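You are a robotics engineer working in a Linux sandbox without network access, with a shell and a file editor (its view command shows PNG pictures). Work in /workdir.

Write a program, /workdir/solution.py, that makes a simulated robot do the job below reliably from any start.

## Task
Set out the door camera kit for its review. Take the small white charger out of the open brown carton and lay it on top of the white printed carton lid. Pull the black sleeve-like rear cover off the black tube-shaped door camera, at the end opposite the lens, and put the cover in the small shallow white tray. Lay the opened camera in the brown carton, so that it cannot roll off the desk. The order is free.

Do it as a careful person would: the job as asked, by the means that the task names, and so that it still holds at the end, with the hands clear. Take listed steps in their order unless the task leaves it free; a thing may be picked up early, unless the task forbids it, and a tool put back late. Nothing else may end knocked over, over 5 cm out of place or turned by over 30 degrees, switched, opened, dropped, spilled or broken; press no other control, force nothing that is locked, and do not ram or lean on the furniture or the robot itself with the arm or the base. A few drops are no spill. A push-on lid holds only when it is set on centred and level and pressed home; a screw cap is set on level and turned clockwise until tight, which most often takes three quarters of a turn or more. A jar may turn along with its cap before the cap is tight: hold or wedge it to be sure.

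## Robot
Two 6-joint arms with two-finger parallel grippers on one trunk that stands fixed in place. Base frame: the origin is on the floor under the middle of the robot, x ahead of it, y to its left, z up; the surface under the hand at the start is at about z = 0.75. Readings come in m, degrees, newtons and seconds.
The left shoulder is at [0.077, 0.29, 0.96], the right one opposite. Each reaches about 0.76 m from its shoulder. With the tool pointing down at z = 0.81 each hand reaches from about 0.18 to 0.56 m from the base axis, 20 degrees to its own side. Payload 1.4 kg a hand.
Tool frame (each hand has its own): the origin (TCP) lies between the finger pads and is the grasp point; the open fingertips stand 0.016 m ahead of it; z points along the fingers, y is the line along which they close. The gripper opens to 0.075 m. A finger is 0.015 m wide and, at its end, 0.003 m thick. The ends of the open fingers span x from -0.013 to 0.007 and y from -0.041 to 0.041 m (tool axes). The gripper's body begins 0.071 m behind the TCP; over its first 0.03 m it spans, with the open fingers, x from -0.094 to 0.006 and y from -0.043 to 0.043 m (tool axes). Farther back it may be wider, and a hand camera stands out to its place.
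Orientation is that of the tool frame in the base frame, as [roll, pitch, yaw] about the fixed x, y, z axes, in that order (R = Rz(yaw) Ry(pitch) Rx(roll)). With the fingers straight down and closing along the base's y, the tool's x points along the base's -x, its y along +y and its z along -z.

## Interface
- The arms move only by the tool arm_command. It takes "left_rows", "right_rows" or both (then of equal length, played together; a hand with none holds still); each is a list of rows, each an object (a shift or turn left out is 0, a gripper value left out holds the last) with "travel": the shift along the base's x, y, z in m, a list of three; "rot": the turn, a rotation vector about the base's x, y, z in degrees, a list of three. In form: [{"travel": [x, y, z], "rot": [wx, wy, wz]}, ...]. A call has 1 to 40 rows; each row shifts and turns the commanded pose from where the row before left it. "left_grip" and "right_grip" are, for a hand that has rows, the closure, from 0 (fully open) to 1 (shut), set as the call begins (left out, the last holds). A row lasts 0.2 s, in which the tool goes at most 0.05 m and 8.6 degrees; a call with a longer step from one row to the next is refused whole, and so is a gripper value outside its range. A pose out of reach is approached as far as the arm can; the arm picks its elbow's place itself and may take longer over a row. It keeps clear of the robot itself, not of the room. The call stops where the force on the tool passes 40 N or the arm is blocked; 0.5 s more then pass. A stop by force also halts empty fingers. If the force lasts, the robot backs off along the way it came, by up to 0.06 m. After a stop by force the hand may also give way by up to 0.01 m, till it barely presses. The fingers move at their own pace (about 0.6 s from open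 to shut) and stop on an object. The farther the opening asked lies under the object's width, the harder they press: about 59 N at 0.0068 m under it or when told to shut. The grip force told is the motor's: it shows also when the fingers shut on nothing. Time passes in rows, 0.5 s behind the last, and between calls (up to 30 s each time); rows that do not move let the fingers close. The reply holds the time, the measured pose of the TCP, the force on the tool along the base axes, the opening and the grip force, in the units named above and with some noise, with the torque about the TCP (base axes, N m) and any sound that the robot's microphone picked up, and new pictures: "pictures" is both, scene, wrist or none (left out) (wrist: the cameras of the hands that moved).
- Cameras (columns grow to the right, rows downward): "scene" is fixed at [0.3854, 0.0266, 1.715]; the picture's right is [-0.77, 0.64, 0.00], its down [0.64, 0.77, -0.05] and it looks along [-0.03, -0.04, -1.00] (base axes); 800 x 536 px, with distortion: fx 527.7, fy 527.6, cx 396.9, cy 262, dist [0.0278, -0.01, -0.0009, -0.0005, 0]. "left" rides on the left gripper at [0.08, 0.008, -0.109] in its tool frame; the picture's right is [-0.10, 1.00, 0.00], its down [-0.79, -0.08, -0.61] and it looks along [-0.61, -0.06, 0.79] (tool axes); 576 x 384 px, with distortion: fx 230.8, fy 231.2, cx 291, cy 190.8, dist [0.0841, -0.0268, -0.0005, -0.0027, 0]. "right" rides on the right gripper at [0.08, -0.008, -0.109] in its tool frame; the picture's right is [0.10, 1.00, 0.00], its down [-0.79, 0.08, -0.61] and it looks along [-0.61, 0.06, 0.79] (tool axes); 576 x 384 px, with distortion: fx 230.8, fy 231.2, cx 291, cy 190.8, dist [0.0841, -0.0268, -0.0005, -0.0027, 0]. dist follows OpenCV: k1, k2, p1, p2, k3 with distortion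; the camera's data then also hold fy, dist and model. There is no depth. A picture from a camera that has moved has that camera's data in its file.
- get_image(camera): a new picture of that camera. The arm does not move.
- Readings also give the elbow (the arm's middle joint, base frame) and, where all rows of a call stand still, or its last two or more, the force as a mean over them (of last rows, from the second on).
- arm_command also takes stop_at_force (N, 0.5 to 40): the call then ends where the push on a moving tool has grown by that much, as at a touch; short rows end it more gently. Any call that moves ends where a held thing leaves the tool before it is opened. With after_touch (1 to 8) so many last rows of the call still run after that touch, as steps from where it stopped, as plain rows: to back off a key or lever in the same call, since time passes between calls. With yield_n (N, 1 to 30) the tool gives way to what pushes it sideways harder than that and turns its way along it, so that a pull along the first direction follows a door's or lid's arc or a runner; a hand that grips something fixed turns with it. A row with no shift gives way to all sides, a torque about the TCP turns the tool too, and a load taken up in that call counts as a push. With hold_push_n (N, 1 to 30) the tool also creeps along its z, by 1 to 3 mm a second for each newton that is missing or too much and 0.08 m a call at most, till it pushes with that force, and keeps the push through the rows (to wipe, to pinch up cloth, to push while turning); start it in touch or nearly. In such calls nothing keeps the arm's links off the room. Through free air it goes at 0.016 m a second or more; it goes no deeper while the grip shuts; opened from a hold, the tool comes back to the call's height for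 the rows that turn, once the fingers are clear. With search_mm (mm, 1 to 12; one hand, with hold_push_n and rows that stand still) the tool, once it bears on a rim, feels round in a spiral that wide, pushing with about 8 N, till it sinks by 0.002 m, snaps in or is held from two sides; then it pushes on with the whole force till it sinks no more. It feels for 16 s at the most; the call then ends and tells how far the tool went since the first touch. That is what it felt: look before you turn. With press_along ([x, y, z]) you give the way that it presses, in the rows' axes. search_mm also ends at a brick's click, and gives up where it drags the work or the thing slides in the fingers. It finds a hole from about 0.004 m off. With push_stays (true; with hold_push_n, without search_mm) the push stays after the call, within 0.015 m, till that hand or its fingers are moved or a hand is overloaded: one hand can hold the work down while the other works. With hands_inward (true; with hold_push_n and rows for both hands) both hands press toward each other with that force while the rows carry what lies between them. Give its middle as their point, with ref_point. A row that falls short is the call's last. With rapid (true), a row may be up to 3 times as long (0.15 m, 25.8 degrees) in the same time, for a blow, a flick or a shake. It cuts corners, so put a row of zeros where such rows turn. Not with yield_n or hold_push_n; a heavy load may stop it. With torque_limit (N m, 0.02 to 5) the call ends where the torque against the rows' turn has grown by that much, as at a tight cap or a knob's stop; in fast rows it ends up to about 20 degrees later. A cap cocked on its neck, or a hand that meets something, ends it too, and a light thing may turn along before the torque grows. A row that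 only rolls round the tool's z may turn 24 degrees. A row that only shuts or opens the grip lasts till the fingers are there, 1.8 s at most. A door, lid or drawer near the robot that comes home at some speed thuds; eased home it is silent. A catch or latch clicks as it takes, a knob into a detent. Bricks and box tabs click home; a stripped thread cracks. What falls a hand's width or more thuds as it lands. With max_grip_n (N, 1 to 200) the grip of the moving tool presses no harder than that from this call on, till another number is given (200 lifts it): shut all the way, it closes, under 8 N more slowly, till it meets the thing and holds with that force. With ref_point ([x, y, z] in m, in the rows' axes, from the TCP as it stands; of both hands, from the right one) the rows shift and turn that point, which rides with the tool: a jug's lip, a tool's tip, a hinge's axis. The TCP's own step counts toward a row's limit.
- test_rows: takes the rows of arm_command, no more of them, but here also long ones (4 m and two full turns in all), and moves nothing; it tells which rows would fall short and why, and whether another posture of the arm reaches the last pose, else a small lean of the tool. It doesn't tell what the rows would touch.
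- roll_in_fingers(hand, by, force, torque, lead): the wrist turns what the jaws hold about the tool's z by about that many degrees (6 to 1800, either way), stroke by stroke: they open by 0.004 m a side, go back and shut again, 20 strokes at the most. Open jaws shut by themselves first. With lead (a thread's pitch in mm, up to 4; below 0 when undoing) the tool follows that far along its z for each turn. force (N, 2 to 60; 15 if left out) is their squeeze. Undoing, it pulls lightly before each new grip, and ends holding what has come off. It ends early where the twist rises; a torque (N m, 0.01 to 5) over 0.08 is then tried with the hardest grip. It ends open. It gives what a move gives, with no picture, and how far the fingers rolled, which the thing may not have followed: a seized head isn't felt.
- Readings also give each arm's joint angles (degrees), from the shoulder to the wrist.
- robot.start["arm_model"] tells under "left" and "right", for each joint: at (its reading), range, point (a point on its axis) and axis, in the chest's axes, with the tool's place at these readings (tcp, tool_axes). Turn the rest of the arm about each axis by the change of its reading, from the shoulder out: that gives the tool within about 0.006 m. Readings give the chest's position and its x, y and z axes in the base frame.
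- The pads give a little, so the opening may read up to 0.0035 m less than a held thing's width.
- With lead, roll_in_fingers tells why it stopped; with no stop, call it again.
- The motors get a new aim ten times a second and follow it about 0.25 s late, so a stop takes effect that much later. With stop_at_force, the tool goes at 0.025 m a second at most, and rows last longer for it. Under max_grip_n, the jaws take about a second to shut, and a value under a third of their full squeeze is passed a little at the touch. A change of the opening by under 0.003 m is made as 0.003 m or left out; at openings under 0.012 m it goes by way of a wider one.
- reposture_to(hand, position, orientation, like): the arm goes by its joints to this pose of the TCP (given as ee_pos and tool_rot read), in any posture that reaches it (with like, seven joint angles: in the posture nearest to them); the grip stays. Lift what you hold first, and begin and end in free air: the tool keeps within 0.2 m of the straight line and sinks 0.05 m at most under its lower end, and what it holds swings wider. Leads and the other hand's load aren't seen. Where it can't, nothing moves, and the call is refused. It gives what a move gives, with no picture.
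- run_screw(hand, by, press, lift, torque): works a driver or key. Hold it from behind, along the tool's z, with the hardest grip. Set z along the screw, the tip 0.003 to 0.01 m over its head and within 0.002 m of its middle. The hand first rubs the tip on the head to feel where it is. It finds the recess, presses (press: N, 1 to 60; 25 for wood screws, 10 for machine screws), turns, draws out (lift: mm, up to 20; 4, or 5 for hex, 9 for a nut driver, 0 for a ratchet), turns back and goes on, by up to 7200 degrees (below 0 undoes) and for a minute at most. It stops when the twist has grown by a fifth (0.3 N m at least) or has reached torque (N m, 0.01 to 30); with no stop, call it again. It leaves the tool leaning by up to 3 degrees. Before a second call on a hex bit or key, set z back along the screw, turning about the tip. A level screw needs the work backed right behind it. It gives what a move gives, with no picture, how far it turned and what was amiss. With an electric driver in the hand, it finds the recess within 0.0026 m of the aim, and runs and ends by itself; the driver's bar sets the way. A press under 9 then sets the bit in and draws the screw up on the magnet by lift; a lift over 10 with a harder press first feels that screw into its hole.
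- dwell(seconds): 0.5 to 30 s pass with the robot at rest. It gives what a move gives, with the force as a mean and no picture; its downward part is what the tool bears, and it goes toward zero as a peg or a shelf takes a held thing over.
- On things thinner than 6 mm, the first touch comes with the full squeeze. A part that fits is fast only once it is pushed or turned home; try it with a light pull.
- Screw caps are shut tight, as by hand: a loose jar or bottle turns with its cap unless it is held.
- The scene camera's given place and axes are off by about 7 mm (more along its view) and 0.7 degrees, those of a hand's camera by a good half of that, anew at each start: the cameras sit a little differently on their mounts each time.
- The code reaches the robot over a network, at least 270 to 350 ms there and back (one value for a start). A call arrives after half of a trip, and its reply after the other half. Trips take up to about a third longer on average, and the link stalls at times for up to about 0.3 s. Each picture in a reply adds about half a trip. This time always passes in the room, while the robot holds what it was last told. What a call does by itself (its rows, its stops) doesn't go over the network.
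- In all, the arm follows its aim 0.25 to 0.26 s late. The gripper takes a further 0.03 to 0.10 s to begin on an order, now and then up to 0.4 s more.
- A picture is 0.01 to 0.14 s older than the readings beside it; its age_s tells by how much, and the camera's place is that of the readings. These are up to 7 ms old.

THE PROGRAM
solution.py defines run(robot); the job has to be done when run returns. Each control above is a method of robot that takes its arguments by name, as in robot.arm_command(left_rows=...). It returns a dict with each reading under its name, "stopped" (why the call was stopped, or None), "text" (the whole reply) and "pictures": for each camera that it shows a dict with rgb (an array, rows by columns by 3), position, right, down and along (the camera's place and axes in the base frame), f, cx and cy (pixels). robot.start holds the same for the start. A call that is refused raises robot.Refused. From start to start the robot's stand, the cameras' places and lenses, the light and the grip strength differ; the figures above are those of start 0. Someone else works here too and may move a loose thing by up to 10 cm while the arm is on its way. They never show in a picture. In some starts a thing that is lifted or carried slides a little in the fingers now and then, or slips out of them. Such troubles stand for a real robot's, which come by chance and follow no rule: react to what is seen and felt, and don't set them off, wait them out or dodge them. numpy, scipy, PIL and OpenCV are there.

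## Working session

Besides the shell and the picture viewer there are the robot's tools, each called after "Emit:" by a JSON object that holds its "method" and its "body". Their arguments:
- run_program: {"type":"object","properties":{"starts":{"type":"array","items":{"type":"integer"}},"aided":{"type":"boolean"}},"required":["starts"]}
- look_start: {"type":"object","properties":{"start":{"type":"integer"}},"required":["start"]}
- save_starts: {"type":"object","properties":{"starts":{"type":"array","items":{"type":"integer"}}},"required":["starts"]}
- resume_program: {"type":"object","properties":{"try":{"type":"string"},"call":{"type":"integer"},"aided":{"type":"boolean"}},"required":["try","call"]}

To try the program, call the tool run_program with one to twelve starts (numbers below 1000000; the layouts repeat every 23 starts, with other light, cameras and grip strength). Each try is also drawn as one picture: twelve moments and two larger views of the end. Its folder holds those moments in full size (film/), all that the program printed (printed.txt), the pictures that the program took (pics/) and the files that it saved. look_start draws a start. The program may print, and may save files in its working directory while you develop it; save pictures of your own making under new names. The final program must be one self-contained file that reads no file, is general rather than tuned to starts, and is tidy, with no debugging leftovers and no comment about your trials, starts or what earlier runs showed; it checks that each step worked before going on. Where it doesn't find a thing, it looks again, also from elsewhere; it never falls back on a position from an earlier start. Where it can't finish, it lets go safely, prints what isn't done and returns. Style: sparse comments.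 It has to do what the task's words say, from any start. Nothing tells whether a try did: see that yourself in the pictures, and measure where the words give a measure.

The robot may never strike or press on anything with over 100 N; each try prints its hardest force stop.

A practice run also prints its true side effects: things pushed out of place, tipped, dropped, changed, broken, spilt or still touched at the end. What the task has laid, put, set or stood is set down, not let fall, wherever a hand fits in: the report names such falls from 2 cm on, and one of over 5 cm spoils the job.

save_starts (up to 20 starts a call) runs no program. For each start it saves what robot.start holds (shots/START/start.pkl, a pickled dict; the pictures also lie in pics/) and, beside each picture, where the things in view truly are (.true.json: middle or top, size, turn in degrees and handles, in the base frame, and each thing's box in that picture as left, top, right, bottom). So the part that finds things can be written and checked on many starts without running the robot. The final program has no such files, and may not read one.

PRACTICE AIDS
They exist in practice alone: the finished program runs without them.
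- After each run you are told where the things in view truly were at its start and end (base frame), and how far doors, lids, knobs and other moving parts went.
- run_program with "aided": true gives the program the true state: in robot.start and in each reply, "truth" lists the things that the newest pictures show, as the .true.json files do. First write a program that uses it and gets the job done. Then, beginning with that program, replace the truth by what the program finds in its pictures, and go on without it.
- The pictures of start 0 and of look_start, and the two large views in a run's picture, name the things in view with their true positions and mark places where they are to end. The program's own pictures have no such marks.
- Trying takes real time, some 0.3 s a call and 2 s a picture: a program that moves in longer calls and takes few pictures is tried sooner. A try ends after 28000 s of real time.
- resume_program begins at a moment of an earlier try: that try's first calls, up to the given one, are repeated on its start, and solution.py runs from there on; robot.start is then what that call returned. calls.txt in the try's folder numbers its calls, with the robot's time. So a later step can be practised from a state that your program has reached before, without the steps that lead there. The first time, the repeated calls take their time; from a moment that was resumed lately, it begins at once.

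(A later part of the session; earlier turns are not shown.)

```bash
cd /workdir && cat build.sh && wc -l src/*.py && cat src/a_head.py src/b_vision.py
```

```text
#!/bin/bash
cd /workdir
cat src/a_head.py src/b_vision.py src/c_motion.py src/d_job.py > dev/clean.py
if [ "$1" = final ]; then cp dev/clean.py solution.py; else cat dev/clean.py dev/spy.py > solution.py; fi
python3 -m py_compile solution.py && wc -l solution.py; rm -rf __pycache__
  157 src/a_head.py
  399 src/b_vision.py
  385 src/c_motion.py
  275 src/d_job.py
 1216 total
"""Sets out the door camera kit: charger on the lid, rear cover in the tray, camera in the carton."""
import contextlib
import itertools
import math

import cv2
import numpy as np
from scipy.spatial.transform import Rotation

DESK = 0.75
UP = np.array([0.0, 0.0, 1.0])
HANDS = ("left", "right")
SIDE = {"left": 1, "right": -1}
OTHER = {"left": "right", "right": "left"}


class Retry(Exception):
    """A step did not work; the desk has to be looked over again."""


# ---------------------------------------------------------------- geometry

def turn(heading=0.0, roll=0.0, dip=0.0):
    """Frame whose x points along a heading and dips below level; roll is about the heading."""
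    h, r, d = math.radians(heading), math.radians(roll), math.radians(dip)
    ch, sh, cr, sr, cd, sd = math.cos(h), math.sin(h), math.cos(r), math.sin(r), math.cos(d), math.sin(d)
    return (np.array([[ch, -sh * cr, sh * sr], [sh, ch * cr, -ch * sr], [0, sr, cr]])
            @ np.array([[cd, 0, sd], [0, 1, 0], [-sd, 0, cd]]))


def tool(heading, tilt=0.0, roll=0.0):
    """Fingers down, then tilted toward a heading and rolled about it; they close across it."""
    return turn(heading, roll, -tilt) * [-1, 1, -1]


def spin(vector):
    return Rotation.from_rotvec(vector).as_matrix()


def angle_between(a, b):
    return Rotation.from_matrix(a @ b.T).as_rotvec(degrees=True)


def heading_of(v):
    return math.degrees(math.atan2(v[1], v[0]))


def facing(pose):
    """The heading of a pose of the tool."""
    return heading_of(pose.R[:, 1]) - 90


def wrap(angle):
    return (angle + 180) % 360 - 180


def norm(v):
    return float(np.linalg.norm(v))


class Pose:
    def __init__(self, p, R=np.eye(3)):
        self.p, self.R = np.array(p, float), R

    def __call__(self, points):
        return np.asarray(points) @ self.R.T + self.p

    def __mul__(self, other):
        return Pose(self(other.p), self.R @ other.R)

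    def __add__(self, shift):
        return Pose(self.p + shift, self.R)

    def __sub__(self, shift):
        return Pose(self.p - shift, self.R)

    @property
    def inv(self):
        return Pose(-self.p @ self.R, self.R.T)

    @property
    def heading(self):
        return heading_of(self.R[:, 0])


# ---------------------------------------------------------------- the kit

def block(x0, x1, width, z0, z1):
    return np.array(list(itertools.product((x0, x1), (-width / 2, width / 2), (z0, z1))))


def lathe(*profile):
    a = np.linspace(0, 2 * np.pi, 24, endpoint=False)
    return np.vstack([np.c_[np.full(24, x), r * np.cos(a), r * np.sin(a)] for x, r in profile])


def rounded(x, width, thickness, radius):
    a = np.radians(np.add.outer([0, 90, 180, 270], [1, 30, 60, 89]).ravel())
    y = np.sign(np.cos(a)) * (width / 2 - radius) + radius * np.cos(a)
    z = np.sign(np.sin(a)) * (thickness / 2 - radius) + radius * np.sin(a)
    return np.c_[np.full(16, x), y, z]


# Boxes have their origin in the middle of the foot. The camera's x runs from the lens to the
# rear, the cover's from the open end to the shut one, the charger's from the socket to the pins.
BOXES = {"carton": (0.130, 0.085, 0.050), "lid": (0.136, 0.091, 0.022), "tray": (0.085, 0.060, 0.010)}
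FRONT = [lathe((-0.049, 0.006), (-0.0455, 0.015), (-0.0415, 0.015)), lathe((-0.0415, 0.010), (-0.029, 0.010)),
         lathe((-0.029, 0.0115), (0.001, 0.0118)), lathe((0.001, 0.0175), (0.006, 0.0175))]
LENS = lathe((-0.0462, 0.0122))
ANTENNA_TIP = (-0.063, 0, 0)
SHAPES = {
    **{name: [block(-x / 2, x / 2, y, 0, z)] for name, (x, y, z) in BOXES.items()},
    "camera": FRONT + [lathe((0.006, 0.0155), (0.042, 0.0155))],
    "opened camera": FRONT + [lathe((0.006, 0.012), (0.0295, 0.012))],
    "cover": [lathe((-0.018, 0.0155), (0.018, 0.0155))],
    "charger": [np.vstack([rounded(x, 0.038, 0.022, 0.005) for x in (-0.032, -0.004)]),
                np.vstack([rounded(x, 0.034, 0.014, 0.0065) for x in (-0.004, 0.0135)])],
}
POINTS = {name: np.vstack(parts) for name, parts in SHAPES.items()}
POINTS["charger"] = np.vstack([POINTS["charger"], block(0.0135, 0.032, 0.022, -0.002, 0.002)])
for _name in ("camera", "opened camera"):
    POINTS[_name] = np.vstack([POINTS[_name], ANTENNA_TIP])
COVER_AT = 0.024
LEAN = 59
GOALS = {"charger": "lid", "cover": "tray", "opened camera": "carton"}
FLOORS = {"lid": 0.022, "tray": 0.0015, "carton": 0.002}

# Sections of a finger in the tool frame: z, its least and greatest x, its thickness.
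FINGER = [(0.016, -0.003, 0.007, 0.0025), (0.004, -0.015, 0.007, 0.005), (-0.012, -0.025, 0.007, 0.0075),
          (-0.035, -0.044, 0.007, 0.016), (-0.06, -0.09, 0.007, 0.024)]


def fingers(opening, sections=None):
    return [np.array([(x, side * (opening / 2 + y), z) for z, *xs, thick in FINGER[:sections] for x in xs for y in (0, thick)])
            for side in (-1, 1)]


def resting(name, xy, R, floor=DESK):
    """The pose in which a thing, turned by R, touches a level floor."""
    return Pose([xy[0], xy[1], floor - (POINTS[name] @ R[2]).min()], R)


def standing(pose):
    return abs(pose.R[2, 0]) > 0.7


def within(point, name, pose, margin=0.0):
    x, y, _ = pose.inv(point)
    return abs(x) < BOXES[name][0] / 2 - margin and abs(y) < BOXES[name][1] / 2 - margin


def box_under(point, world):
    return next((box for box in BOXES if box in world and within(point, box, world[box], -0.004)), None)


def floor_of(box, world):
    return DESK if box is None else world[box].p[2] + FLOORS[box]


# ---------------------------------------------------------------- pictures

# How red, green and blue change, in proportion, from outside an edge to its inside;
# the fourth number tells how much the opposite change counts.
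BLACK = np.array([-2.2, -0.6, 1.0, -1])
WHITE = np.array([-3.0, 0.5, 4.0, -1])
GREY = np.array([-4.0, 0.0, 4.0, -1])
DARK = np.array([-0.8, -0.8, -0.8, -1])
TEAL = np.array([-2.5, 1.0, 0.5, -1])
BROWN = np.array([1.5, -1.0, -1.8, -1])
METAL = np.array([-0.8, -0.8, -0.8, 1])
CARD = np.array([-1.3, -1.3, -1.3, 0.5])
DARK_IN = {None: BLACK, "carton": GREY, "lid": DARK, "tray": DARK}
PALE = ("lid", "tray", "charger")
PATCHES = {"carton": (BROWN, 0.08), "lid": (WHITE, 0.09), "tray": (WHITE, 0.06), "charger": (WHITE, 0.04),
           "camera": (BLACK, 0.055), "opened camera": (BLACK, 0.05), "cover": (BLACK, 0.035)}
STRIPE = (-0.064, 0.064, -0.042, -0.023, 0.022)
PRINTED_RING = (-0.040, 0.011, 0.022)
NEARBY = 0.04
FAR_SPREAD = (0.01, 0.01, 0.001, 0.01, 0.01, 8)
NEAR_SPREAD = (0.015, 0.015, 0.008, 3, 3, 8)
FAR_SCORE = {"lid": 0.62, "carton": 0.46, "tray": 0.58, "charger": 0.66, "camera": 0.55, "opened camera": 0.5, "cover": 0.55}
NEAR_SCORE = {**FAR_SCORE, "camera": 0.58, "opened camera": 0.67, "cover": 0.72}


class View:
    def __init__(self, picture, shift=0.0):
        u, _, vt = np.linalg.svd(np.c_[picture["right"], picture["down"], picture["along"]])
        self.camera = Pose(np.array(picture["position"]) + shift, u @ vt)
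        self.focal = np.array([picture["f"], picture.get("fy", picture["f"])])
        self.centre = np.array([picture["cx"], picture["cy"]])
        self.lens = picture.get("dist", np.zeros(5))
        rgb = cv2.GaussianBlur(picture["rgb"].astype(np.float32), (0, 0), 0.7) + 8
        self.pixels = np.dstack([rgb, np.ones(rgb.shape[:2], np.float32)])

    def project(self, points):
        local = (points - self.camera.p) @ self.camera.R
        depth = np.maximum(local[..., 2], np.maximum(np.hypot(local[..., 0], local[..., 1]) / 1.9, 1e-3))
        x, y = local[..., 0] / depth, local[..., 1] / depth
        k1, k2, p1, p2, k3 = self.lens
        r = x * x + y * y
        gain = 1 + r * (k1 + r * (k2 + r * k3))
        return np.stack([x * gain + 2 * p1 * x * y + p2 * (r + 2 * x * x),
                         y * gain + 2 * p2 * x * y + p1 * (r + 2 * y * y)], -1) * self.focal + self.centre

    def sample(self, pixels):
        """Colours at a grid of places in the picture, and whether it shows them."""
        values = cv2.remap(self.pixels, pixels.astype(np.float32), None, cv2.INTER_LINEAR, borderValue=(8, 8, 8, 0))
        return values[..., :3], values[..., 3] > 0.99

    def hide(self, points, margin=3):
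        hull = cv2.convexHull(np.round(self.project(points)).astype(np.int32))
        shown = self.pixels[..., 3].copy()
        cv2.fillConvexPoly(shown, hull, 0)
        cv2.polylines(shown, [hull], True, 0, 2 * margin)
        self.pixels[..., 3] = shown

    def pixel_size(self, point):
        return norm(point - self.camera.p) / self.focal[0]


def across(tangents):
    return tangents[:, ::-1] * [1, -1] / np.maximum(np.linalg.norm(tangents, axis=1, keepdims=True), 1e-12)


def silhouette(parts, eye, spacing, screens=()):
    """Points and tangents along the outline of convex parts, anticlockwise, where no screen meets it."""
    axis = np.vstack(parts).mean(0) - eye
    basis = turn(heading_of(axis), 0, -math.degrees(math.asin(axis[2] / norm(axis))))[:, [2, 1, 0]]

    def flat(points):
        local = (points - eye) @ basis
        return local[:, :2] / local[:, 2:] * norm(axis)

    rings = []
    for part in [*parts, *screens]:
        ring = part[cv2.convexHull(flat(part).astype(np.float32), returnPoints=False).ravel()]
        rings.append(np.vstack([ring, ring[:1]]))
    flats = [flat(ring) for ring in rings]
    sides = [np.diff(corners, axis=0) for corners in flats]
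    points, tangents = [], []
    for k, ring in enumerate(rings[:len(parts)]):
        lengths = np.linalg.norm(sides[k], axis=1)
        ends = np.cumsum(lengths)
        places = np.arange(spacing / 2, ends[-1], spacing)
        side = np.searchsorted(ends, places)
        along = np.diff(ring, axis=0)[side] / lengths[side, None]
        on_ring = ring[side + 1] - along * (ends[side] - places)[:, None]
        free, on_flat = np.ones(len(side), bool), flat(on_ring)
        for other in set(range(len(rings))) - {k}:
            normals = across(sides[other])
            free &= (on_flat @ normals.T - (flats[other][1:] * normals).sum(1)).max(1) > (1e-4 if other < k else -1e-4)
        points.append(on_ring[free])
        tangents.append(along[free])
    return np.vstack(points), np.vstack(tangents)


def border(x0, x1, y0, y1, z, spacing):
    """Points and tangents along a level rectangle, anticlockwise from above."""
    xs, ys = (np.linspace(a, b, 2 * math.ceil((b - a) / spacing) + 1)[1::2] for a, b in ((x0, x1), (y0, y1)))
    points = [(x, y, z) for y in (y0, y1) for x in xs] + [(x, y, z) for x in (x0, x1) for y in ys]
    return np.array(points), np.repeat([[1, 0, 0], [-1, 0, 0], [0, -1, 0], [0, 1, 0]], [len(xs)] * 2 + [len(ys)] * 2, 0)


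def rim(name, inset, z, spacing):
    x, y = BOXES[name][0] / 2 - inset, BOXES[name][1] / 2 - inset
    return border(-x, x, -y, y, z, spacing)


def seen_over_rim(points, eye, margin):
    """Which points in the carton's frame its walls leave in sight."""
    x, y, z = BOXES["carton"]
    through = points + (eye - points) * np.maximum(z - points[:, 2:], 0) / np.maximum(eye[2] - points[:, 2:], 1e-3)
    return (points[:, 2] > z) | (np.abs(through[:, :2]) < [x / 2 - margin, y / 2 - margin]).all(1)


def edges(name, box=None, box_pose=None):
    """The model of a thing on the desk or in a box: it gives its edges' points, tangents and colours."""
    def model(pose, eye, spacing):
        local = pose.inv(eye)
        if name == "carton":
            points, tangents = rim(name, 0.002, 0.002, spacing)
            seen = seen_over_rim(points, local, 0.004)
            outline, along = silhouette(SHAPES[name], local, spacing)
            walls = outline[:, 2] < BOXES[name][2] - 0.001
            groups = [(*rim(name, 0.001, BOXES[name][2], spacing), CARD), (points[seen], tangents[seen], DARK),
                      (outline[walls], along[walls], CARD)]
        elif name == "tray":
            groups = [(*rim(name, 0, BOXES[name][2], spacing), WHITE)]
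        elif name == "lid":
            groups = [(*silhouette(SHAPES[name], local, spacing), WHITE), (*border(*STRIPE, spacing), TEAL)]
        elif "camera" in name:
            ring, *body = SHAPES[name]
            groups = [(*silhouette(body, local, spacing, [ring]), DARK_IN[box])]
            if local[0] - LENS[0, 0] < -0.35 * norm(local - LENS[0]):
                groups += [(*silhouette([LENS], local, spacing), DARK), (*silhouette([ring], local, spacing), METAL),
                           (*silhouette([body[2][:24]], local, spacing, [ring, *body[:2]]), DARK)]
            else:
                groups.append((*silhouette([ring], local, spacing, body), GREY))
        else:
            groups = [(*silhouette(SHAPES[name], local, spacing), WHITE if name in PALE else DARK_IN[box])]
        points, tangents = pose(np.vstack([g[0] for g in groups])), np.vstack([g[1] for g in groups]) @ pose.R.T
        colours = np.vstack([np.tile(g[2], (len(g[0]), 1)) for g in groups])
        seen = seen_over_rim(box_pose.inv(points), box_pose.inv(eye), 0.008) if box == "carton" else np.ones(len(points), bool)
        return (points[seen], tangents[seen], colours[seen]) if seen.sum() > 0.3 * len(seen) else (points, tangents, colours)
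    return model


def rear_end(pose, eye, spacing):
    """The model of the cover seen end-on: a dark disc round a darker hole."""
    outlines = [silhouette([lathe((0.018, radius))], pose.inv(eye), radius / 6) for radius in (0.0155, 0.0069)]
    points, tangents = map(np.vstack, zip(*outlines))
    return pose(points), tangents @ pose.R.T, np.tile(DARK, (len(points), 1))


def fingertips(opening):
    def model(pose, eye, spacing):
        outlines = [silhouette([finger], pose.inv(eye), 0.0015) for finger in fingers(opening, 3)]
        points, tangents = map(np.vstack, zip(*outlines))
        near = points[:, 2] > FINGER[2][0] + 0.0005
        return pose(points[near]), tangents[near] @ pose.R.T, np.tile(DARK, (near.sum(), 1))
    return model


def response(change, colours):
    """How well changes of colour across edges agree with what is expected there."""
    colours = colours.astype(np.float32)
    signed = np.einsum("ijk,ik->ij", change, colours[:, :3])
    return np.maximum(signed, -colours[:, 3:] * signed)


def fit(view, model, pose, spread, reach):
    """Moves a pose until the model's edges lie on the picture's; returns the share of them that do, and it.

    spread tells how far the pose may shift along, and turn about, the base axes.
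    """
    size = view.pixel_size(pose.p)
    stiffness = np.r_[spread[:3], np.radians(spread[3:])] ** -2.0
    amounts, share, now = np.zeros(6), 0.0, pose
    for width in [*np.geomspace(max(reach / size, 2.5), 2.5, 6), 2.5, 2.5]:
        points, tangents, colours = model(now, view.camera.p, max(0.002, 2 * size))
        if len(points) < 8:
            return 0.0, pose
        at, rows = view.project(points), np.arange(len(points))
        normals = -across(view.project(points + 1e-4 * tangents) - at)
        steps = np.arange(-math.ceil(width) - 2, math.ceil(width) + 2.1, 0.5)
        rgb, shown = view.sample(at[:, None] + steps[:, None] * normals[:, None])
        steps, shown = steps[2:-2], shown[:, :-4] & shown[:, 4:]
        strength = response((rgb[:, :-4] - rgb[:, 4:]) / rgb.mean(1, keepdims=True), colours) * shown
        peaks = (strength[:, 1:-1] >= np.maximum(strength[:, :-2], strength[:, 2:])) & shown[:, :-2] & shown[:, 2:]
        merit = np.tanh(np.maximum(strength[:, 1:-1], 0) / 0.8) * peaks * np.exp(-(steps[1:-1] / width) ** 2)
        best = merit.argmax(1)
        a, b, c = (strength[rows, best + k] for k in range(3))
        offsets = steps[best + 1] + 0.25 * np.clip((c - a) / np.maximum(2 * b - a - c, 1e-6), -1, 1)
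        trust = np.tanh(np.maximum(b, 0) / 0.25) * peaks[rows, best]
        axes = np.eye(3)[:, None]
        motions = np.concatenate([axes + 0 * points, np.cross(axes, points - now.p)])
        slopes = ((view.project(points + 1e-4 * motions) - at) * normals).sum(2).T / 1e-4
        step = np.zeros(6)
        for _ in range(4):
            weights = 0.3 * trust / (1 + ((offsets - slopes @ step) / (0.5 * width)) ** 2) ** 2
            step = np.linalg.solve(slopes.T * weights @ slopes + np.diag(stiffness),
                                   slopes.T * weights @ offsets - amounts * stiffness)
        amounts += step
        now = Pose(pose.p + amounts[:3], spin(amounts[3:]) @ pose.R)
        agreement = trust * np.exp(-((offsets - slopes @ step) / max(1.2, 0.0012 / size)) ** 2)
        share = agreement.sum() / max(shown[:, len(steps) // 2].sum(), 0.6 * len(at))
    return share, now


def plane_map(view, plane, cell, count):
    """The logarithms of the colours on a square of a plane, and where the picture shows it."""
    grid = np.arange(-count, count + 1) * cell
    rgb, shown = view.sample(view.project(plane(np.stack(np.broadcast_arrays(grid[:, None], grid, 0.0), -1))))
    return np.log(cv2.GaussianBlur(rgb, (0, 0), 0.7)), shown


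def scan(view, model, poses, plane, radius, step=0.004):
    """Slides each pose about along a plane; returns the best score and place of each."""
    cell, count, pad = 0.002, round(radius / 0.002), 55
    logs, shown = plane_map(view, plane, cell, count + pad)
    stride, logs, shown = [len(logs), 1], logs.reshape(-1, 3), shown.ravel()
    shifts = np.array(list(itertools.product(range(-count, count + 1, round(step / cell)), repeat=2)))
    starts = (shifts + count + pad) @ stride
    eye, found = plane.inv(view.camera.p), []

    def on_plane(points):
        rays = plane.inv(points) - eye
        return eye[:2] - rays[:, :2] * eye[2] / rays[:, 2:]

    for pose in poses if shown[starts].any() else []:
        points, tangents, colours = model(pose, view.camera.p, 0.007)
        at = on_plane(points)
        normals = across(on_plane(points + 1e-4 * tangents) - at)
        inner, outer = (np.clip(np.round((at + side * normals) / cell), -pad, pad).astype(int) @ stride
                        for side in (-step, step))
        inner, outer = inner[:, None] + starts, outer[:, None] + starts
        seen = shown[inner] & shown[outer]
        votes = np.tanh(response(logs.take(inner, 0) - logs.take(outer, 0), colours) / 0.6) * seen
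        scores = votes.sum(0) / np.maximum(seen.sum(0), 0.7 * len(at) + 1e-6)
        found.append((scores.max(), pose + plane.R[:, :2] @ shifts[scores.argmax()] * cell))
    return found


def patches(view, name, centre, radius, count=10):
    """Places on the desk whose colour stands out from their surroundings as the thing's does."""
    colour, size = PATCHES[name]
    cell, half = 0.003, round(radius / 0.003) + 20
    logs, shown = plane_map(view, Pose([*centre[:2], DESK + 0.015]), cell, half)
    logs[~shown] = np.median(logs[shown], 0) if shown.any() else 0
    blobs = cv2.GaussianBlur(logs @ colour[:3].astype(np.float32), (0, 0), size / cell / 4)
    ring = [np.roll(blobs, np.round(size / cell * turn(h)[:2, 0]).astype(int), (0, 1)) for h in range(0, 360, 30)]
    contrast = (blobs - np.sort(ring, 0)[-3]) * shown
    peaks = np.argwhere((contrast == cv2.dilate(contrast, np.ones((15, 15)))) & (contrast > 0.1))
    peaks = sorted((p for p in peaks if np.abs(p - half).max() * cell < radius), key=lambda p: -contrast[tuple(p)])
    return [centre[:2] + (p - half) * cell for p in peaks[:count]]


def overlap(view, name, pose, box, world):
    """How well the patch of the thing's colour in the picture covers its shape and no more."""
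    def painted(parts):
        mask = np.zeros(view.pixels.shape[:2], np.uint8)
        for part in parts:
            cv2.fillConvexPoly(mask, cv2.convexHull(np.round(view.project(part) * 8).astype(np.int32)), 1, shift=3)
        return mask

    def carton_face(at, z):
        return painted([at(rim("carton", 0.002, z, 0.005)[0])])

    top = BOXES["carton"][2]
    shape = carton_face(pose, 0) & carton_face(pose, top) if name == "carton" else painted(map(pose, SHAPES[name]))
    shown = (view.pixels[..., 3] > 0) & (carton_face(world[box], top) > 0 if box == "carton" else True)
    gap = cv2.distanceTransform(1 - shape, cv2.DIST_L2, 3) * view.pixel_size(pose.p)
    inner, outer = (np.log(view.pixels[part & shown, :3]) for part in (gap == 0, (gap > 0.002) & (gap < 0.014)))
    if min(len(inner), len(outer)) < 20:
        return 0.0
    red, _, blue = np.median(inner, 0)
    darker = np.median(outer[:, 0]) - np.percentile(inner[:, 0], 80 if name == "tray" else 50)
    if name == "carton":
        toned = red - blue > 0.3
    else:
        toned = -0.7 < red - blue < 0.5 and (darker < (-0.5 if box == "carton" else 0.3)) == (name in PALE)
    if not toned:
        return -0.5
    colour = DARK if name == "carton" else WHITE if name in PALE else DARK_IN[box]
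    inner, outer = inner @ colour[:3], outer @ colour[:3]
    between = (np.median(inner) + np.median(outer)) / 2
    return (inner > between).mean() - (outer > between).mean()


def postures(name, box, world):
    """All the ways in which a thing can rest."""
    half, full = np.arange(0, 180, 7.5), np.arange(0, 360, 7.5)
    if name in BOXES:
        return [turn(h) for h in (full if name == "lid" else half)]
    if name == "cover":
        return [turn(h) for h in half[::2]] + [turn(0, 0, 90)]
    if name == "charger":
        leaning = [turn(world[box].heading + h, 0, LEAN) for h in (0, 90, 180, 270)] if box == "carton" else []
        return leaning + [turn(h) @ R for h in full[::2] for R in (turn(), turn(0, 90))] + [turn(h, 0, -90) for h in half[::2]]
    return [turn(h, 0, -3) for h in full] + [turn(0, 0, 90)]


def possible(name, pose, box, world):
    if name in BOXES:
        return True
    if box_under(pose.p, world) != box:
        return False
    if box == "carton" and name == "charger" and 0.5 < -pose.R[2, 0] < 0.97:
        return not within(pose([-0.032, 0, 0]), box, world[box], 0.02)
    if box == "carton":
        return all(within(end, box, world[box], -0.002) for end in pose(np.vstack(SHAPES[name]))[::5])
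    if box == "lid" and (name == "cover" or standing(pose)):
        return norm((pose.p - world[box](PRINTED_RING))[:2]) > 0.03
    return True


def candidates(view, name, world, box, centre, radius, heights=(0,)):
    """Rough places of a thing around a centre, in a box or on the desk."""
    found = []
    for floor in floor_of(box, world) + np.array(heights):
        poses = [resting(name, centre, R, floor) for R in postures(name, box, world)]
        plane = Pose([*centre[:2], floor + (BOXES[name][2] if name in BOXES else 0.017)])
        found += scan(view, edges(name, box, world.get(box)), poses, plane, radius)
    return sorted([(score, pose, box) for score, pose in found if possible(name, pose, box, world)], key=lambda f: -f[0])


def alike(a, b, shift, degrees):
    return norm(a.p - b.p) < shift and norm(angle_between(a.R, b.R)) < degrees


def best_fit(view, name, world, rough, spread):
    """Fits the likeliest of the rough places; returns the best one's score and pose."""
    def favour(pose):
        return 0.06 * (name in world and name not in BOXES and alike(pose, world[name], 0.035, 25))

    best, tried = (0.0, None), []
    for score, pose, box in sorted(rough, key=lambda f: -f[0] - 2 * favour(f[1])):
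        if len(tried) < 8 and not any(alike(pose, other, 0.012, 12) for other in tried):
            tried.append(pose)
            share, pose = fit(view, edges(name, box, world.get(box)), pose, spread, 0.007)
            score = (score + share + overlap(view, name, pose, box, world)) / 3 + favour(pose)
            best = max(best, (score, pose), key=lambda f: f[0])
    return best


def search(view, name, world, centre, radius, ruled_out=()):
    """The pose of a thing within a radius of a centre, on the desk or in a box; None if it isn't seen."""
    from_afar, wide = view.camera.p[2] > DESK + 0.5, radius > NEARBY
    spread, heights, least = (FAR_SPREAD, (0,), FAR_SCORE) if from_afar else (NEAR_SPREAD, (-0.012, 0, 0.012), NEAR_SCORE)

    def best_round(spots):
        rough = [f for spot in spots for f in candidates(view, name, world, None, spot, NEARBY, heights)[:max(4, 30 // len(spots))]]
        for box in BOXES if name not in BOXES else ():
            if box in world and norm((world[box].p - centre)[:2]) < radius + 0.04 and (name != "charger" or box == "carton"):
                rough += candidates(view, name, world, box, world[box].p, 0.06)
        rough = [f for f in rough if all(norm((f[1].p - place)[:2]) > 0.03 for place in ruled_out)]
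        return best_fit(view, name, world, rough, spread)

    score, pose = best_round([centre, *(patches(view, name, centre, radius) if wide else [])])
    if name in BOXES and pose and norm((pose.p - centre)[:2]) > 0.02:
        score, pose = max((score, pose), best_round([pose.p]), key=lambda f: f[0])
    return pose if score > (least[name] if wide else max(least[name], FAR_SCORE[name] + 0.15)) else None


def track(view, name, model, pose, radius):
    """Finds a thing again that is known to lie near a pose; None if it doesn't."""
    ray = view.camera.p - pose.p
    square = turn(heading_of(ray), 0, -math.degrees(math.asin(ray[2] / norm(ray))))[:, [1, 2, 0]]
    starts = [pose * Pose([x, 0, 0]) for x in (np.arange(-0.032, 0.033, 0.004) if name == "carton" else [0])]
    for step in (0.002, 0.004):
        rough = []
        for middle in pose.p + np.outer((-0.01, 0, 0.01), square[:, 2]):
            poses = [Pose(middle, turn(h) @ pose.R) for h in (-8, 0, 8)]
            rough += scan(view, model, poses, Pose(middle, square), radius, step)
        starts += [start for _, start in sorted(rough, key=lambda f: -f[0])[:3]]
    share, seen = max((fit(view, model, start, NEAR_SPREAD, 0.007) for start in starts), key=lambda f: f[0])
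    return seen if share > (0.56 if "camera" in name or name == "carton" else 0.7) else None


def lid_top(view, pose):
    logs, shown = plane_map(view, pose * Pose([0, 0, BOXES["lid"][2]]), 0.002, 31)
    return cv2.GaussianBlur(logs.mean(2), (0, 0), 1.0)[:, 11:-11], shown[:, 11:-11]


def lying_on_lid(view, pose, bare):
    """Where something pale lies on the lid, by what has changed since it was seen bare."""
    top, shown = lid_top(view, pose)
    shown = cv2.erode((shown & bare[1]).astype(np.uint8), np.ones((7, 7))) > 0
    if shown.mean() < 0.6:
        return None
    change = (top - bare[0] - np.median((top - bare[0])[shown])) * shown
    change -= cv2.GaussianBlur(change, (0, 0), 12)
    if not 0.045 < (np.abs(change) > 0.18).mean() < 0.4:
        return None
    x, y = (np.argwhere(change > 0.1).mean(0) - [31, 20]) * 0.002
    return pose * Pose([x, y, FLOORS["lid"] + 0.011])
```

```bash
cd /workdir && cat src/c_motion.py
```

```text
# ---------------------------------------------------------------- reach and room

JOINT_RANGE = np.array([[-148, 173], [-88, 118], [20, 175], [-88, 88], [2, 178], [-118, 118]])
FULL_OPENING = 0.075
PAD = np.array([-0.004, 0, 0.003])
GRIPPER = block(-0.094, 0.007, 0.09, -0.1, -0.06)
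HAND_CAMERA = block(0.072, 0.104, 0.045, -0.135, -0.1)
FINGER_POINTS = np.array([(x, y, z) for z in np.arange(0.016, -0.06, -0.008)
                          for back, thick in [[np.interp(-z, [-s[0] for s in FINGER], [s[k] for s in FINGER]) for k in (1, 3)]]
                          for x in np.linspace(back, 0.007, 4) for y in (0, thick)])
TOO_HARD = 30


def hold(name, pose):
    """The place by which a thing is taken: the camera by its waist or, if it stands, by the lens ring."""
    return pose([{"charger": -0.016, "cover": 0}.get(name, -0.036 if standing(pose) else -0.018), 0, 0])


class Load:
    """A thing between the fingers, which centre it and turn it square to themselves."""

    def __init__(self, name, pose, hand_pose):
        grip = hand_pose.inv * pose
        axis = max((1, 2), key=lambda k: abs(grip.R[1, k]))
        square = spin(np.cross(grip.R[:, axis] * np.sign(grip.R[1, axis]), [0, 1, 0]))
        self.name, self.source, self.grip = name, pose.p, Pose(grip.p * [1, 0, 1], square @ grip.R)
        self.tries = 0
        self.width = {"charger": 0.0375 if axis == 1 else 0.0215, "cover": 0.030}.get(name, 0.030 if standing(pose) else 0.0235)

    @property
    def points(self):
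        return self.grip(POINTS[self.name])

    @property
    def tilt(self):
        """How far the fingers lean toward the thing's rear end when it is level."""
        return math.degrees(math.atan2(self.grip.R[2, 0], -self.grip.R[0, 0]))


def shoulder(hand):
    return np.array([0.06, 0.3 * SIDE[hand], 0.96])


def bearing(hand, point):
    return heading_of(point - shoulder(hand))


def joint_angles(hand, pose):
    """The angles of the six joints for a pose of the tool; the elbow's goes out of range where the arm is too short."""
    upper, fore = 0.264, 0.2522
    wrist = pose([-0.044, 0, -0.1663]) - shoulder(hand)
    azimuth = heading_of(wrist)
    m = turn(-azimuth) @ pose.R
    pitch = math.atan2(-m[2, 2], m[0, 2])
    out = math.hypot(wrist[0], wrist[1]) - 0.02 - 0.074 * math.cos(pitch)
    high = wrist[2] + 0.074 * math.sin(pitch)
    c = (out * out + high * high - upper ** 2 - fore ** 2) / (2 * upper * fore)
    bend = math.acos(np.clip(c, -1, 1)) - max(0, c - 1)
    lift = math.atan2(out, high) - math.atan2(fore * math.sin(bend), upper + fore * math.cos(bend))
    return np.degrees([0, lift, bend, pitch - lift - bend, math.asin(np.clip(m[1, 2], -1, 1)),
                       math.atan2(m[1, 0], m[1, 1])]) + [-SIDE[hand] * azimuth, 0, 13.8, 76.2, 90, 0]


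def reach_margin(hand, pose):
    """Degrees left to the nearest joint limit; below 0 if out of reach."""
    q = joint_angles(hand, pose)
    return min((q - JOINT_RANGE[:, 0]).min(), (JOINT_RANGE[:, 1] - q).min())


def within_reach(hand, pose):
    """The pose, drawn in toward the shoulder where that brings it within reach."""
    inward = -turn(bearing(hand, pose.p))[:, 0]
    return next((pose + d * inward for d in np.arange(0, 0.4, 0.005) if reach_margin(hand, pose + d * inward) > 3), pose)


def hand_points(opening):
    return np.vstack([(FINGER_POINTS + [0, opening / 2, 0]) * [1, side, 1] for side in (-1, 1)] + [GRIPPER, HAND_CAMERA])


def obstacles(world, box=None):
    """Upright slabs (pose, half sizes, top) for the known things; the box to be reached into is hollow."""
    slabs = []
    for name, pose in world.items():
        frame = Pose(pose.p, turn(pose.heading))
        points = frame.inv(pose(POINTS[name]))
        low, high = points.min(0), points.max(0)
        middle, (x, y, _), top = Pose(frame((low + high) / 2), frame.R), (high - low) / 2, pose.p[2] + high[2]
        if name == box != "lid":
            for side in (-1, 1):
                slabs.append((middle * Pose([side * (x + 0.008), 0, 0]), (0.01, y), top))
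                slabs.append((middle * Pose([0, side * (y + 0.008), 0]), (x, 0.01), top))
        else:
            slabs.append((middle, (x, y), top))
    return slabs


def gaps(points, slabs):
    least = np.ones(len(points))
    for frame, half, top in slabs:
        beyond = np.c_[np.abs((points - frame.p) @ frame.R[:, :2]) - half, points[:, 2] - top]
        least = np.minimum(least, np.linalg.norm(np.maximum(beyond, 0), axis=1) + np.minimum(beyond.max(1), 0))
    return least


def strain(hand, pose, opening, slabs, desk):
    """What speaks against a pose of the tool: joints near their limits, a stretched arm, other things near."""
    margin = min(reach_margin(hand, pose), reach_margin(hand, pose + 0.04 * UP))
    if margin < 0:
        return math.inf
    local = hand_points(opening)
    points = pose(local)
    room = np.minimum(gaps(points, slabs), points[:, 2] - desk)
    lacking = (0.15 * np.linalg.norm(local, axis=1) - room).max()
    stretch = min(max(0, 50 - joint_angles(hand, pose)[2]) / 6, 3)
    return (max(0, 22 - margin) / 8) ** 2 + stretch ** 2 + (max(0, lacking) / 0.004) ** 2 + np.clip(-room.min() / 0.001, 0, 5)


def cheapest(options, further_cost, limit):
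    """The best of (cost, option) pairs, with a further cost that is reckoned only where it matters."""
    best = (limit, None)
    for cost, option in sorted(options, key=lambda o: o[0]):
        if cost >= min(best[0], TOO_HARD):
            break
        best = min(best, (cost + further_cost(option), option), key=lambda o: o[0])
    return best


def viewpoint(hand, point, heading):
    """A pose from which the hand's camera sees a place on the desk well clear of the fingers."""
    options = []
    for tilt, roll in itertools.product(range(10, 50, 5), range(-20, 21, 5)):
        R = tool(heading, tilt, roll)
        pose = Pose([point[0], point[1], DESK + 0.02] - R @ [0.015, 0, 0.135], R)
        options.append(((tilt / 20) ** 2 + (roll / 12) ** 2 + (max(0, 16 - reach_margin(hand, pose)) / 6) ** 2, pose))
    return min(options, key=lambda o: o[0])[1]


def can_pull(hand, load, margin=0):
    """Whether the camera is held so that both hands stay clear of the desk while the cover is pulled."""
    return hand == "left" and load.name == "camera" and 15 + margin < load.tilt < 48 - margin and load.tries < 4


def set_down(hand, load, world, box, spot, heading, span):
    """Cost and pose of the tool for laying a load on a spot, its heading within a span of the given one."""
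    floor, options = floor_of(box, world), []
    slabs = obstacles(world, box)
    sides = [slab for slab in slabs if slab[2] > floor + 0.001]
    fair_lean = 6 if box == "carton" else 12 if "camera" in load.name else 24
    for swing, tilt, roll in itertools.product(range(-180, 180, 15), range(-12, 61, 4), (0, -8, 8, -16, 16, -26, 26)):
        if abs(wrap(heading + swing - bearing(hand, spot))) < 115:
            R = tool(heading + swing, tilt, roll)
            axis = R @ load.grip.R[:, 0]
            lean = math.degrees(math.asin(min(1, abs(axis[2]))))
            off = abs(wrap(heading_of(axis) - heading))
            off = off if load.name == "camera" else min(off, 180 - off)
            cost = (lean / fair_lean) ** 2 + (off / span) ** 2
            if load.name == "cover":
                cost = min(cost, 4 + ((90 - lean) / 6) ** 2)
            options.append((cost + (roll / (12 if load.name == "charger" else 20)) ** 2, R))

    def placed(R):
        # A leaning thing tips back from its lower end when it is let go.
        axis, lengthwise = R @ load.grip.R[:, 0], POINTS[load.name][:, 0]
        thing = resting(load.name, spot - 0.022 * axis[2] * axis, R @ load.grip.R, floor)
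        return thing * Pose([-(lengthwise.min() + lengthwise.max()) / 2, 0, 0]) * load.grip.inv

    def further_cost(R):
        pose = placed(R)
        cost = strain(hand, pose, load.width + 0.01, slabs, floor - FLOORS.get(box, 0))
        return cost if cost > TOO_HARD else cost + (max(0, 0.008 - gaps(pose(load.points), sides).min()) / 0.003) ** 2

    cost, R = cheapest(options, further_cost, TOO_HARD)
    if R is None:
        return cost, None
    pose = placed(R)
    return cost, pose + (floor - pose(load.points)[:, 2].min()) * UP


def set_down_in_goal(hand, load, world):
    box = GOALS[load.name]
    span = {"carton": 15, "tray": 40, "lid": 100}[box]
    return set_down(hand, load, world, box, world[box].p, world[box].heading, span)


def set_down_on_desk(hand, load, world):
    """Lays a load on the bare desk between the boxes, turned for the hand that takes it next."""
    corners = np.array([load.source, *(world[box].p for box in BOXES if box in world)])
    shares = np.array(list(itertools.product(range(6), repeat=len(corners)))[1:])
    spots = np.unique(np.round(shares @ corners / shares.sum(1, keepdims=True) / 0.025) * [0.025, 0.025, 0], axis=0) + DESK * UP
    reach = np.max([np.linalg.norm(spots - shoulder(each), axis=1) for each in HANDS], 0)
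    crowding = np.maximum(0, 0.075 - gaps(spots, obstacles(world)))
    taker = "right" if load.name == "cover" else "left"
    for spot in spots[np.argsort(reach + 4 * crowding)[:25]]:
        _, pose = set_down(hand, load, world, None, spot, bearing(taker, spot), 50)
        if pose:
            return pose
    return None


def choose_grasp(hand, name, world):
    """Cost and (pose of the tool, opening) of the best grasp, with an eye to where the thing goes next."""
    pose, others = world[name], {other: at for other, at in world.items() if other != name}
    box, floor = box_under(pose.p, world), pose(POINTS[name])[:, 2].min()
    slabs = obstacles(others, box)
    if name == "charger":
        headings = heading_of(min(pose.R.T[1:], key=lambda axis: abs(axis[2]))) + np.array([-90, 90])
    else:
        headings = np.arange(0, 360, 30) if standing(pose) else pose.heading + np.array([0, 180])
    options = []
    for heading, tilt, roll, room in itertools.product(headings, range(-10, 71, 5), (0, -6, 6, -13, 13, -22, 22), (0.03, 0.018)):
        if abs(wrap(heading - bearing(hand, pose.p))) < 120:
            R = tool(heading, tilt, roll)
            grasp = Pose(hold(name, pose) - R @ PAD, R)
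            opening = Load(name, pose, grasp).width + room
            rise = max(0, floor + 0.004 - grasp(hand_points(opening)[:-16])[:, 2].min())
            wish = (tilt - (-5 if standing(pose) else 30)) / 9 if "camera" in name else tilt / 30
            cost = wish ** 2 + (rise / 0.006) ** 2 + (roll / (8 if name == "charger" else 18)) ** 2 + 3 * (room < 0.03)
            cost += strain(hand, grasp + rise * UP, opening, slabs, floor - FLOORS.get(box, 0))
            options.append((cost, (grasp + rise * UP, opening)))
    onward = {}

    def further_cost(option):
        load = Load(name, pose, option[0])
        key = round(load.tilt)
        if key not in onward:
            if can_pull(hand, load, 4):
                load.name, others_left = "opened camera", {each: others[each] for each in BOXES}
            else:
                others_left = others
            onward[key] = set_down_in_goal(hand, load, others_left)[0] if load.name in GOALS else TOO_HARD
        return min(onward[key], 15)

    return cheapest(options, further_cost, 2 * TOO_HARD)


# ---------------------------------------------------------------- the arms

CARRYING_HEIGHT = DESK + 0.085
PASSING_HEIGHT = DESK + 0.12


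class Arms:
    def __init__(self, robot):
        self.robot, self.reading = robot, robot.start
        self.aim = {hand: self.pose(hand) for hand in HANDS}
        self.held = {}
        self.mount_error = {hand: self.calibrate(hand) for hand in HANDS}

    def pose(self, hand):
        R = Rotation.from_euler("xyz", self.reading[hand + "_tool_rot"], degrees=True).as_matrix()
        return Pose(self.reading[hand + "_ee_pos"], R)

    def opening(self, hand):
        return self.reading[hand + "_opening"]

    def calibrate(self, hand):
        """How far from their given place the hand's camera sees the fingertips."""
        pose, view = self.pose(hand), View(self.reading["pictures"][hand])
        share, seen = fit(view, fingertips(self.opening(hand)), pose, [0.006] * 3 + [0.01] * 3, 0.012)
        return pose.inv(seen.p) if share > 0.5 else np.zeros(3)

    def view(self, camera):
        if camera == "scene":
            return View(self.robot.get_image(camera="scene")["pictures"]["scene"])
        self.play({camera: [self.aim[camera]]}, pictures="wrist")
        pose = self.pose(camera)
        view = View(self.reading["pictures"][camera], -pose.R @ self.mount_error[camera])
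        for part in [*fingers(self.opening(camera)), GRIPPER * [1, 1.5, 1]]:
            view.hide(pose(part))
        if camera in self.held:
            load = self.held[camera]
            view.hide(pose(load.grip(np.vstack(SHAPES[load.name]))), 5)
        return view

    def play(self, paths, **options):
        """Runs lists of poses, one row each, and checks that nothing was met or lost."""
        count = max(map(len, paths.values()))
        for first in range(0, count, 40):
            rows = {hand + "_rows": [] for hand in paths}
            for (hand, path), k in itertools.product(paths.items(), range(first, min(count, first + 40))):
                pose, before = path[min(k, len(path) - 1)], self.aim[hand]
                rows[hand + "_rows"].append({"travel": (pose.p - before.p).tolist(),
                                             "rot": angle_between(pose.R, before.R).tolist()})
                self.aim[hand] = pose
            try:
                self.reading = self.robot.arm_command(**rows, **options)
                stopped = self.reading["stopped"]
            except self.robot.Refused as refusal:
                stopped = str(refusal)
            short = [hand for hand in paths if stopped or f"{hand} hand out of reach" in self.reading["text"]]
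            self.aim.update({hand: self.pose(hand) for hand in short})
            lost = [hand for hand in self.held if self.opening(hand) < 0.012]
            if lost:
                raise Retry(" and ".join(f"the {self.held.pop(hand).name} slipped out" for hand in lost))
            if stopped:
                raise Retry(f"the arm was stopped: {stopped}")
            if short:
                return

    @staticmethod
    def line(start, goal, step=0.015):
        twist = angle_between(goal.R, start.R)
        count = max(1, math.ceil(norm(goal.p - start.p) / step), math.ceil(norm(twist) / 8.2))
        return [Pose(start.p + t * (goal.p - start.p), spin(np.radians(t * twist)) @ start.R)
                for t in np.arange(1, count + 1) / count]

    def raised(self, hand, pose):
        points, height = hand_points(self.opening(hand)), PASSING_HEIGHT
        if hand in self.held:
            points, height = np.vstack([points, self.held[hand].points]), CARRYING_HEIGHT
        return pose + max(0, height - pose(points)[:, 2].min()) * UP

    def route(self, hand, goal):
        """Up, across and down, turning the tool the way round that the wrist allows."""
        def angles(pose):
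            h, roll, dip = Rotation.from_matrix(pose.R * [-1, 1, -1]).as_euler("ZXY", degrees=True)
            return np.array([bearing(hand, pose.p) + wrap(h - bearing(hand, pose.p)), -dip, roll])

        start = self.aim[hand]
        a, b = angles(start), angles(goal)
        count = max(1, math.ceil(norm(goal.p - start.p) / 0.03), math.ceil(np.abs(b - a).sum() / 8))
        across_top = [within_reach(hand, self.raised(hand, Pose(start.p + t * (goal.p - start.p), tool(*(a + t * (b - a))))))
                      for t in np.linspace(0, 1, count + 1)]
        path = self.line(start, across_top[0])
        for pose in [*across_top, across_top[-1]]:
            path += self.line(path[-1], pose, 0.04)
        return path + self.line(path[-1], within_reach(hand, goal))

    def travel(self, hand, goal, opening=None):
        options = {} if opening is None else {hand + "_grip": max(0, 1 - opening / FULL_OPENING)}
        for _ in range(2):
            path = self.route(hand, goal)
            self.play({hand: path}, **options)
            if norm(self.pose(hand).p - path[-1].p) < 0.025:
                return
            self.aim[hand] = self.pose(hand)
        raise Retry(f"the {hand} hand did not get where it was sent")

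    def shift(self, hand, by, step=0.015):
        self.play({hand: self.line(self.aim[hand], self.aim[hand] + by, step)})

    def settle(self, hand, goal, tries=1):
        """Corrects the aim until the soft joints have brought the tool to the goal; returns what is left."""
        for _ in range(tries):
            now, aim = self.pose(hand), self.aim[hand]
            if norm(goal.p - now.p) < 0.002 and norm(angle_between(goal.R, now.R)) < 2 or norm(aim.p - now.p) > 0.035:
                break
            self.play({hand: self.line(aim, Pose(aim.p + goal.p - now.p, goal.R @ now.R.T @ aim.R), 0.008)})
        return norm(goal.p - self.pose(hand).p)

    def sink(self, hand, goal):
        """Lowers open fingers to a goal; tells whether nothing was in their way."""
        self.settle(hand, goal + 0.01 * UP)
        return self.settle(hand, goal) < 0.014 and self.settle(hand, goal, tries=2) < 0.008

    def jaws(self, hand, opening):
        self.play({hand: [self.aim[hand]] * 3}, **{hand + "_grip": max(0, 1 - opening / FULL_OPENING)})

    def grip(self, hand, load):
        """Shuts the fingers, and keeps them shut only on something as wide as the load."""
        before = self.opening(hand)
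        self.jaws(hand, 0)
        width = self.opening(hand)
        if abs(width - load.width) > 0.0032:
            self.jaws(hand, before)
            raise Retry(f"the fingers shut to {width * 1000:.0f} mm, which is not the {load.name}")
        self.held[hand] = load

    def release(self, hand):
        self.jaws(hand, self.held.pop(hand).width + 0.012)

    def stand_by(self, *hands):
        """Takes empty hands out of the scene camera's way, and loaded ones back over the desk."""
        paths = {}
        for hand in hands or HANDS:
            if hand in self.held:
                goal = Pose([0.40, -0.25 if hand == "right" else 0.06, 0.86], tool(-40 * SIDE[hand], 35))
            else:
                goal = Pose([0.24, 0.50 * SIDE[hand], 0.98], tool(45 * SIDE[hand], 10))
            if norm(self.pose(hand).p - goal.p) > 0.035:
                paths[hand] = self.route(hand, goal)
        if paths:
            self.play(paths)
```

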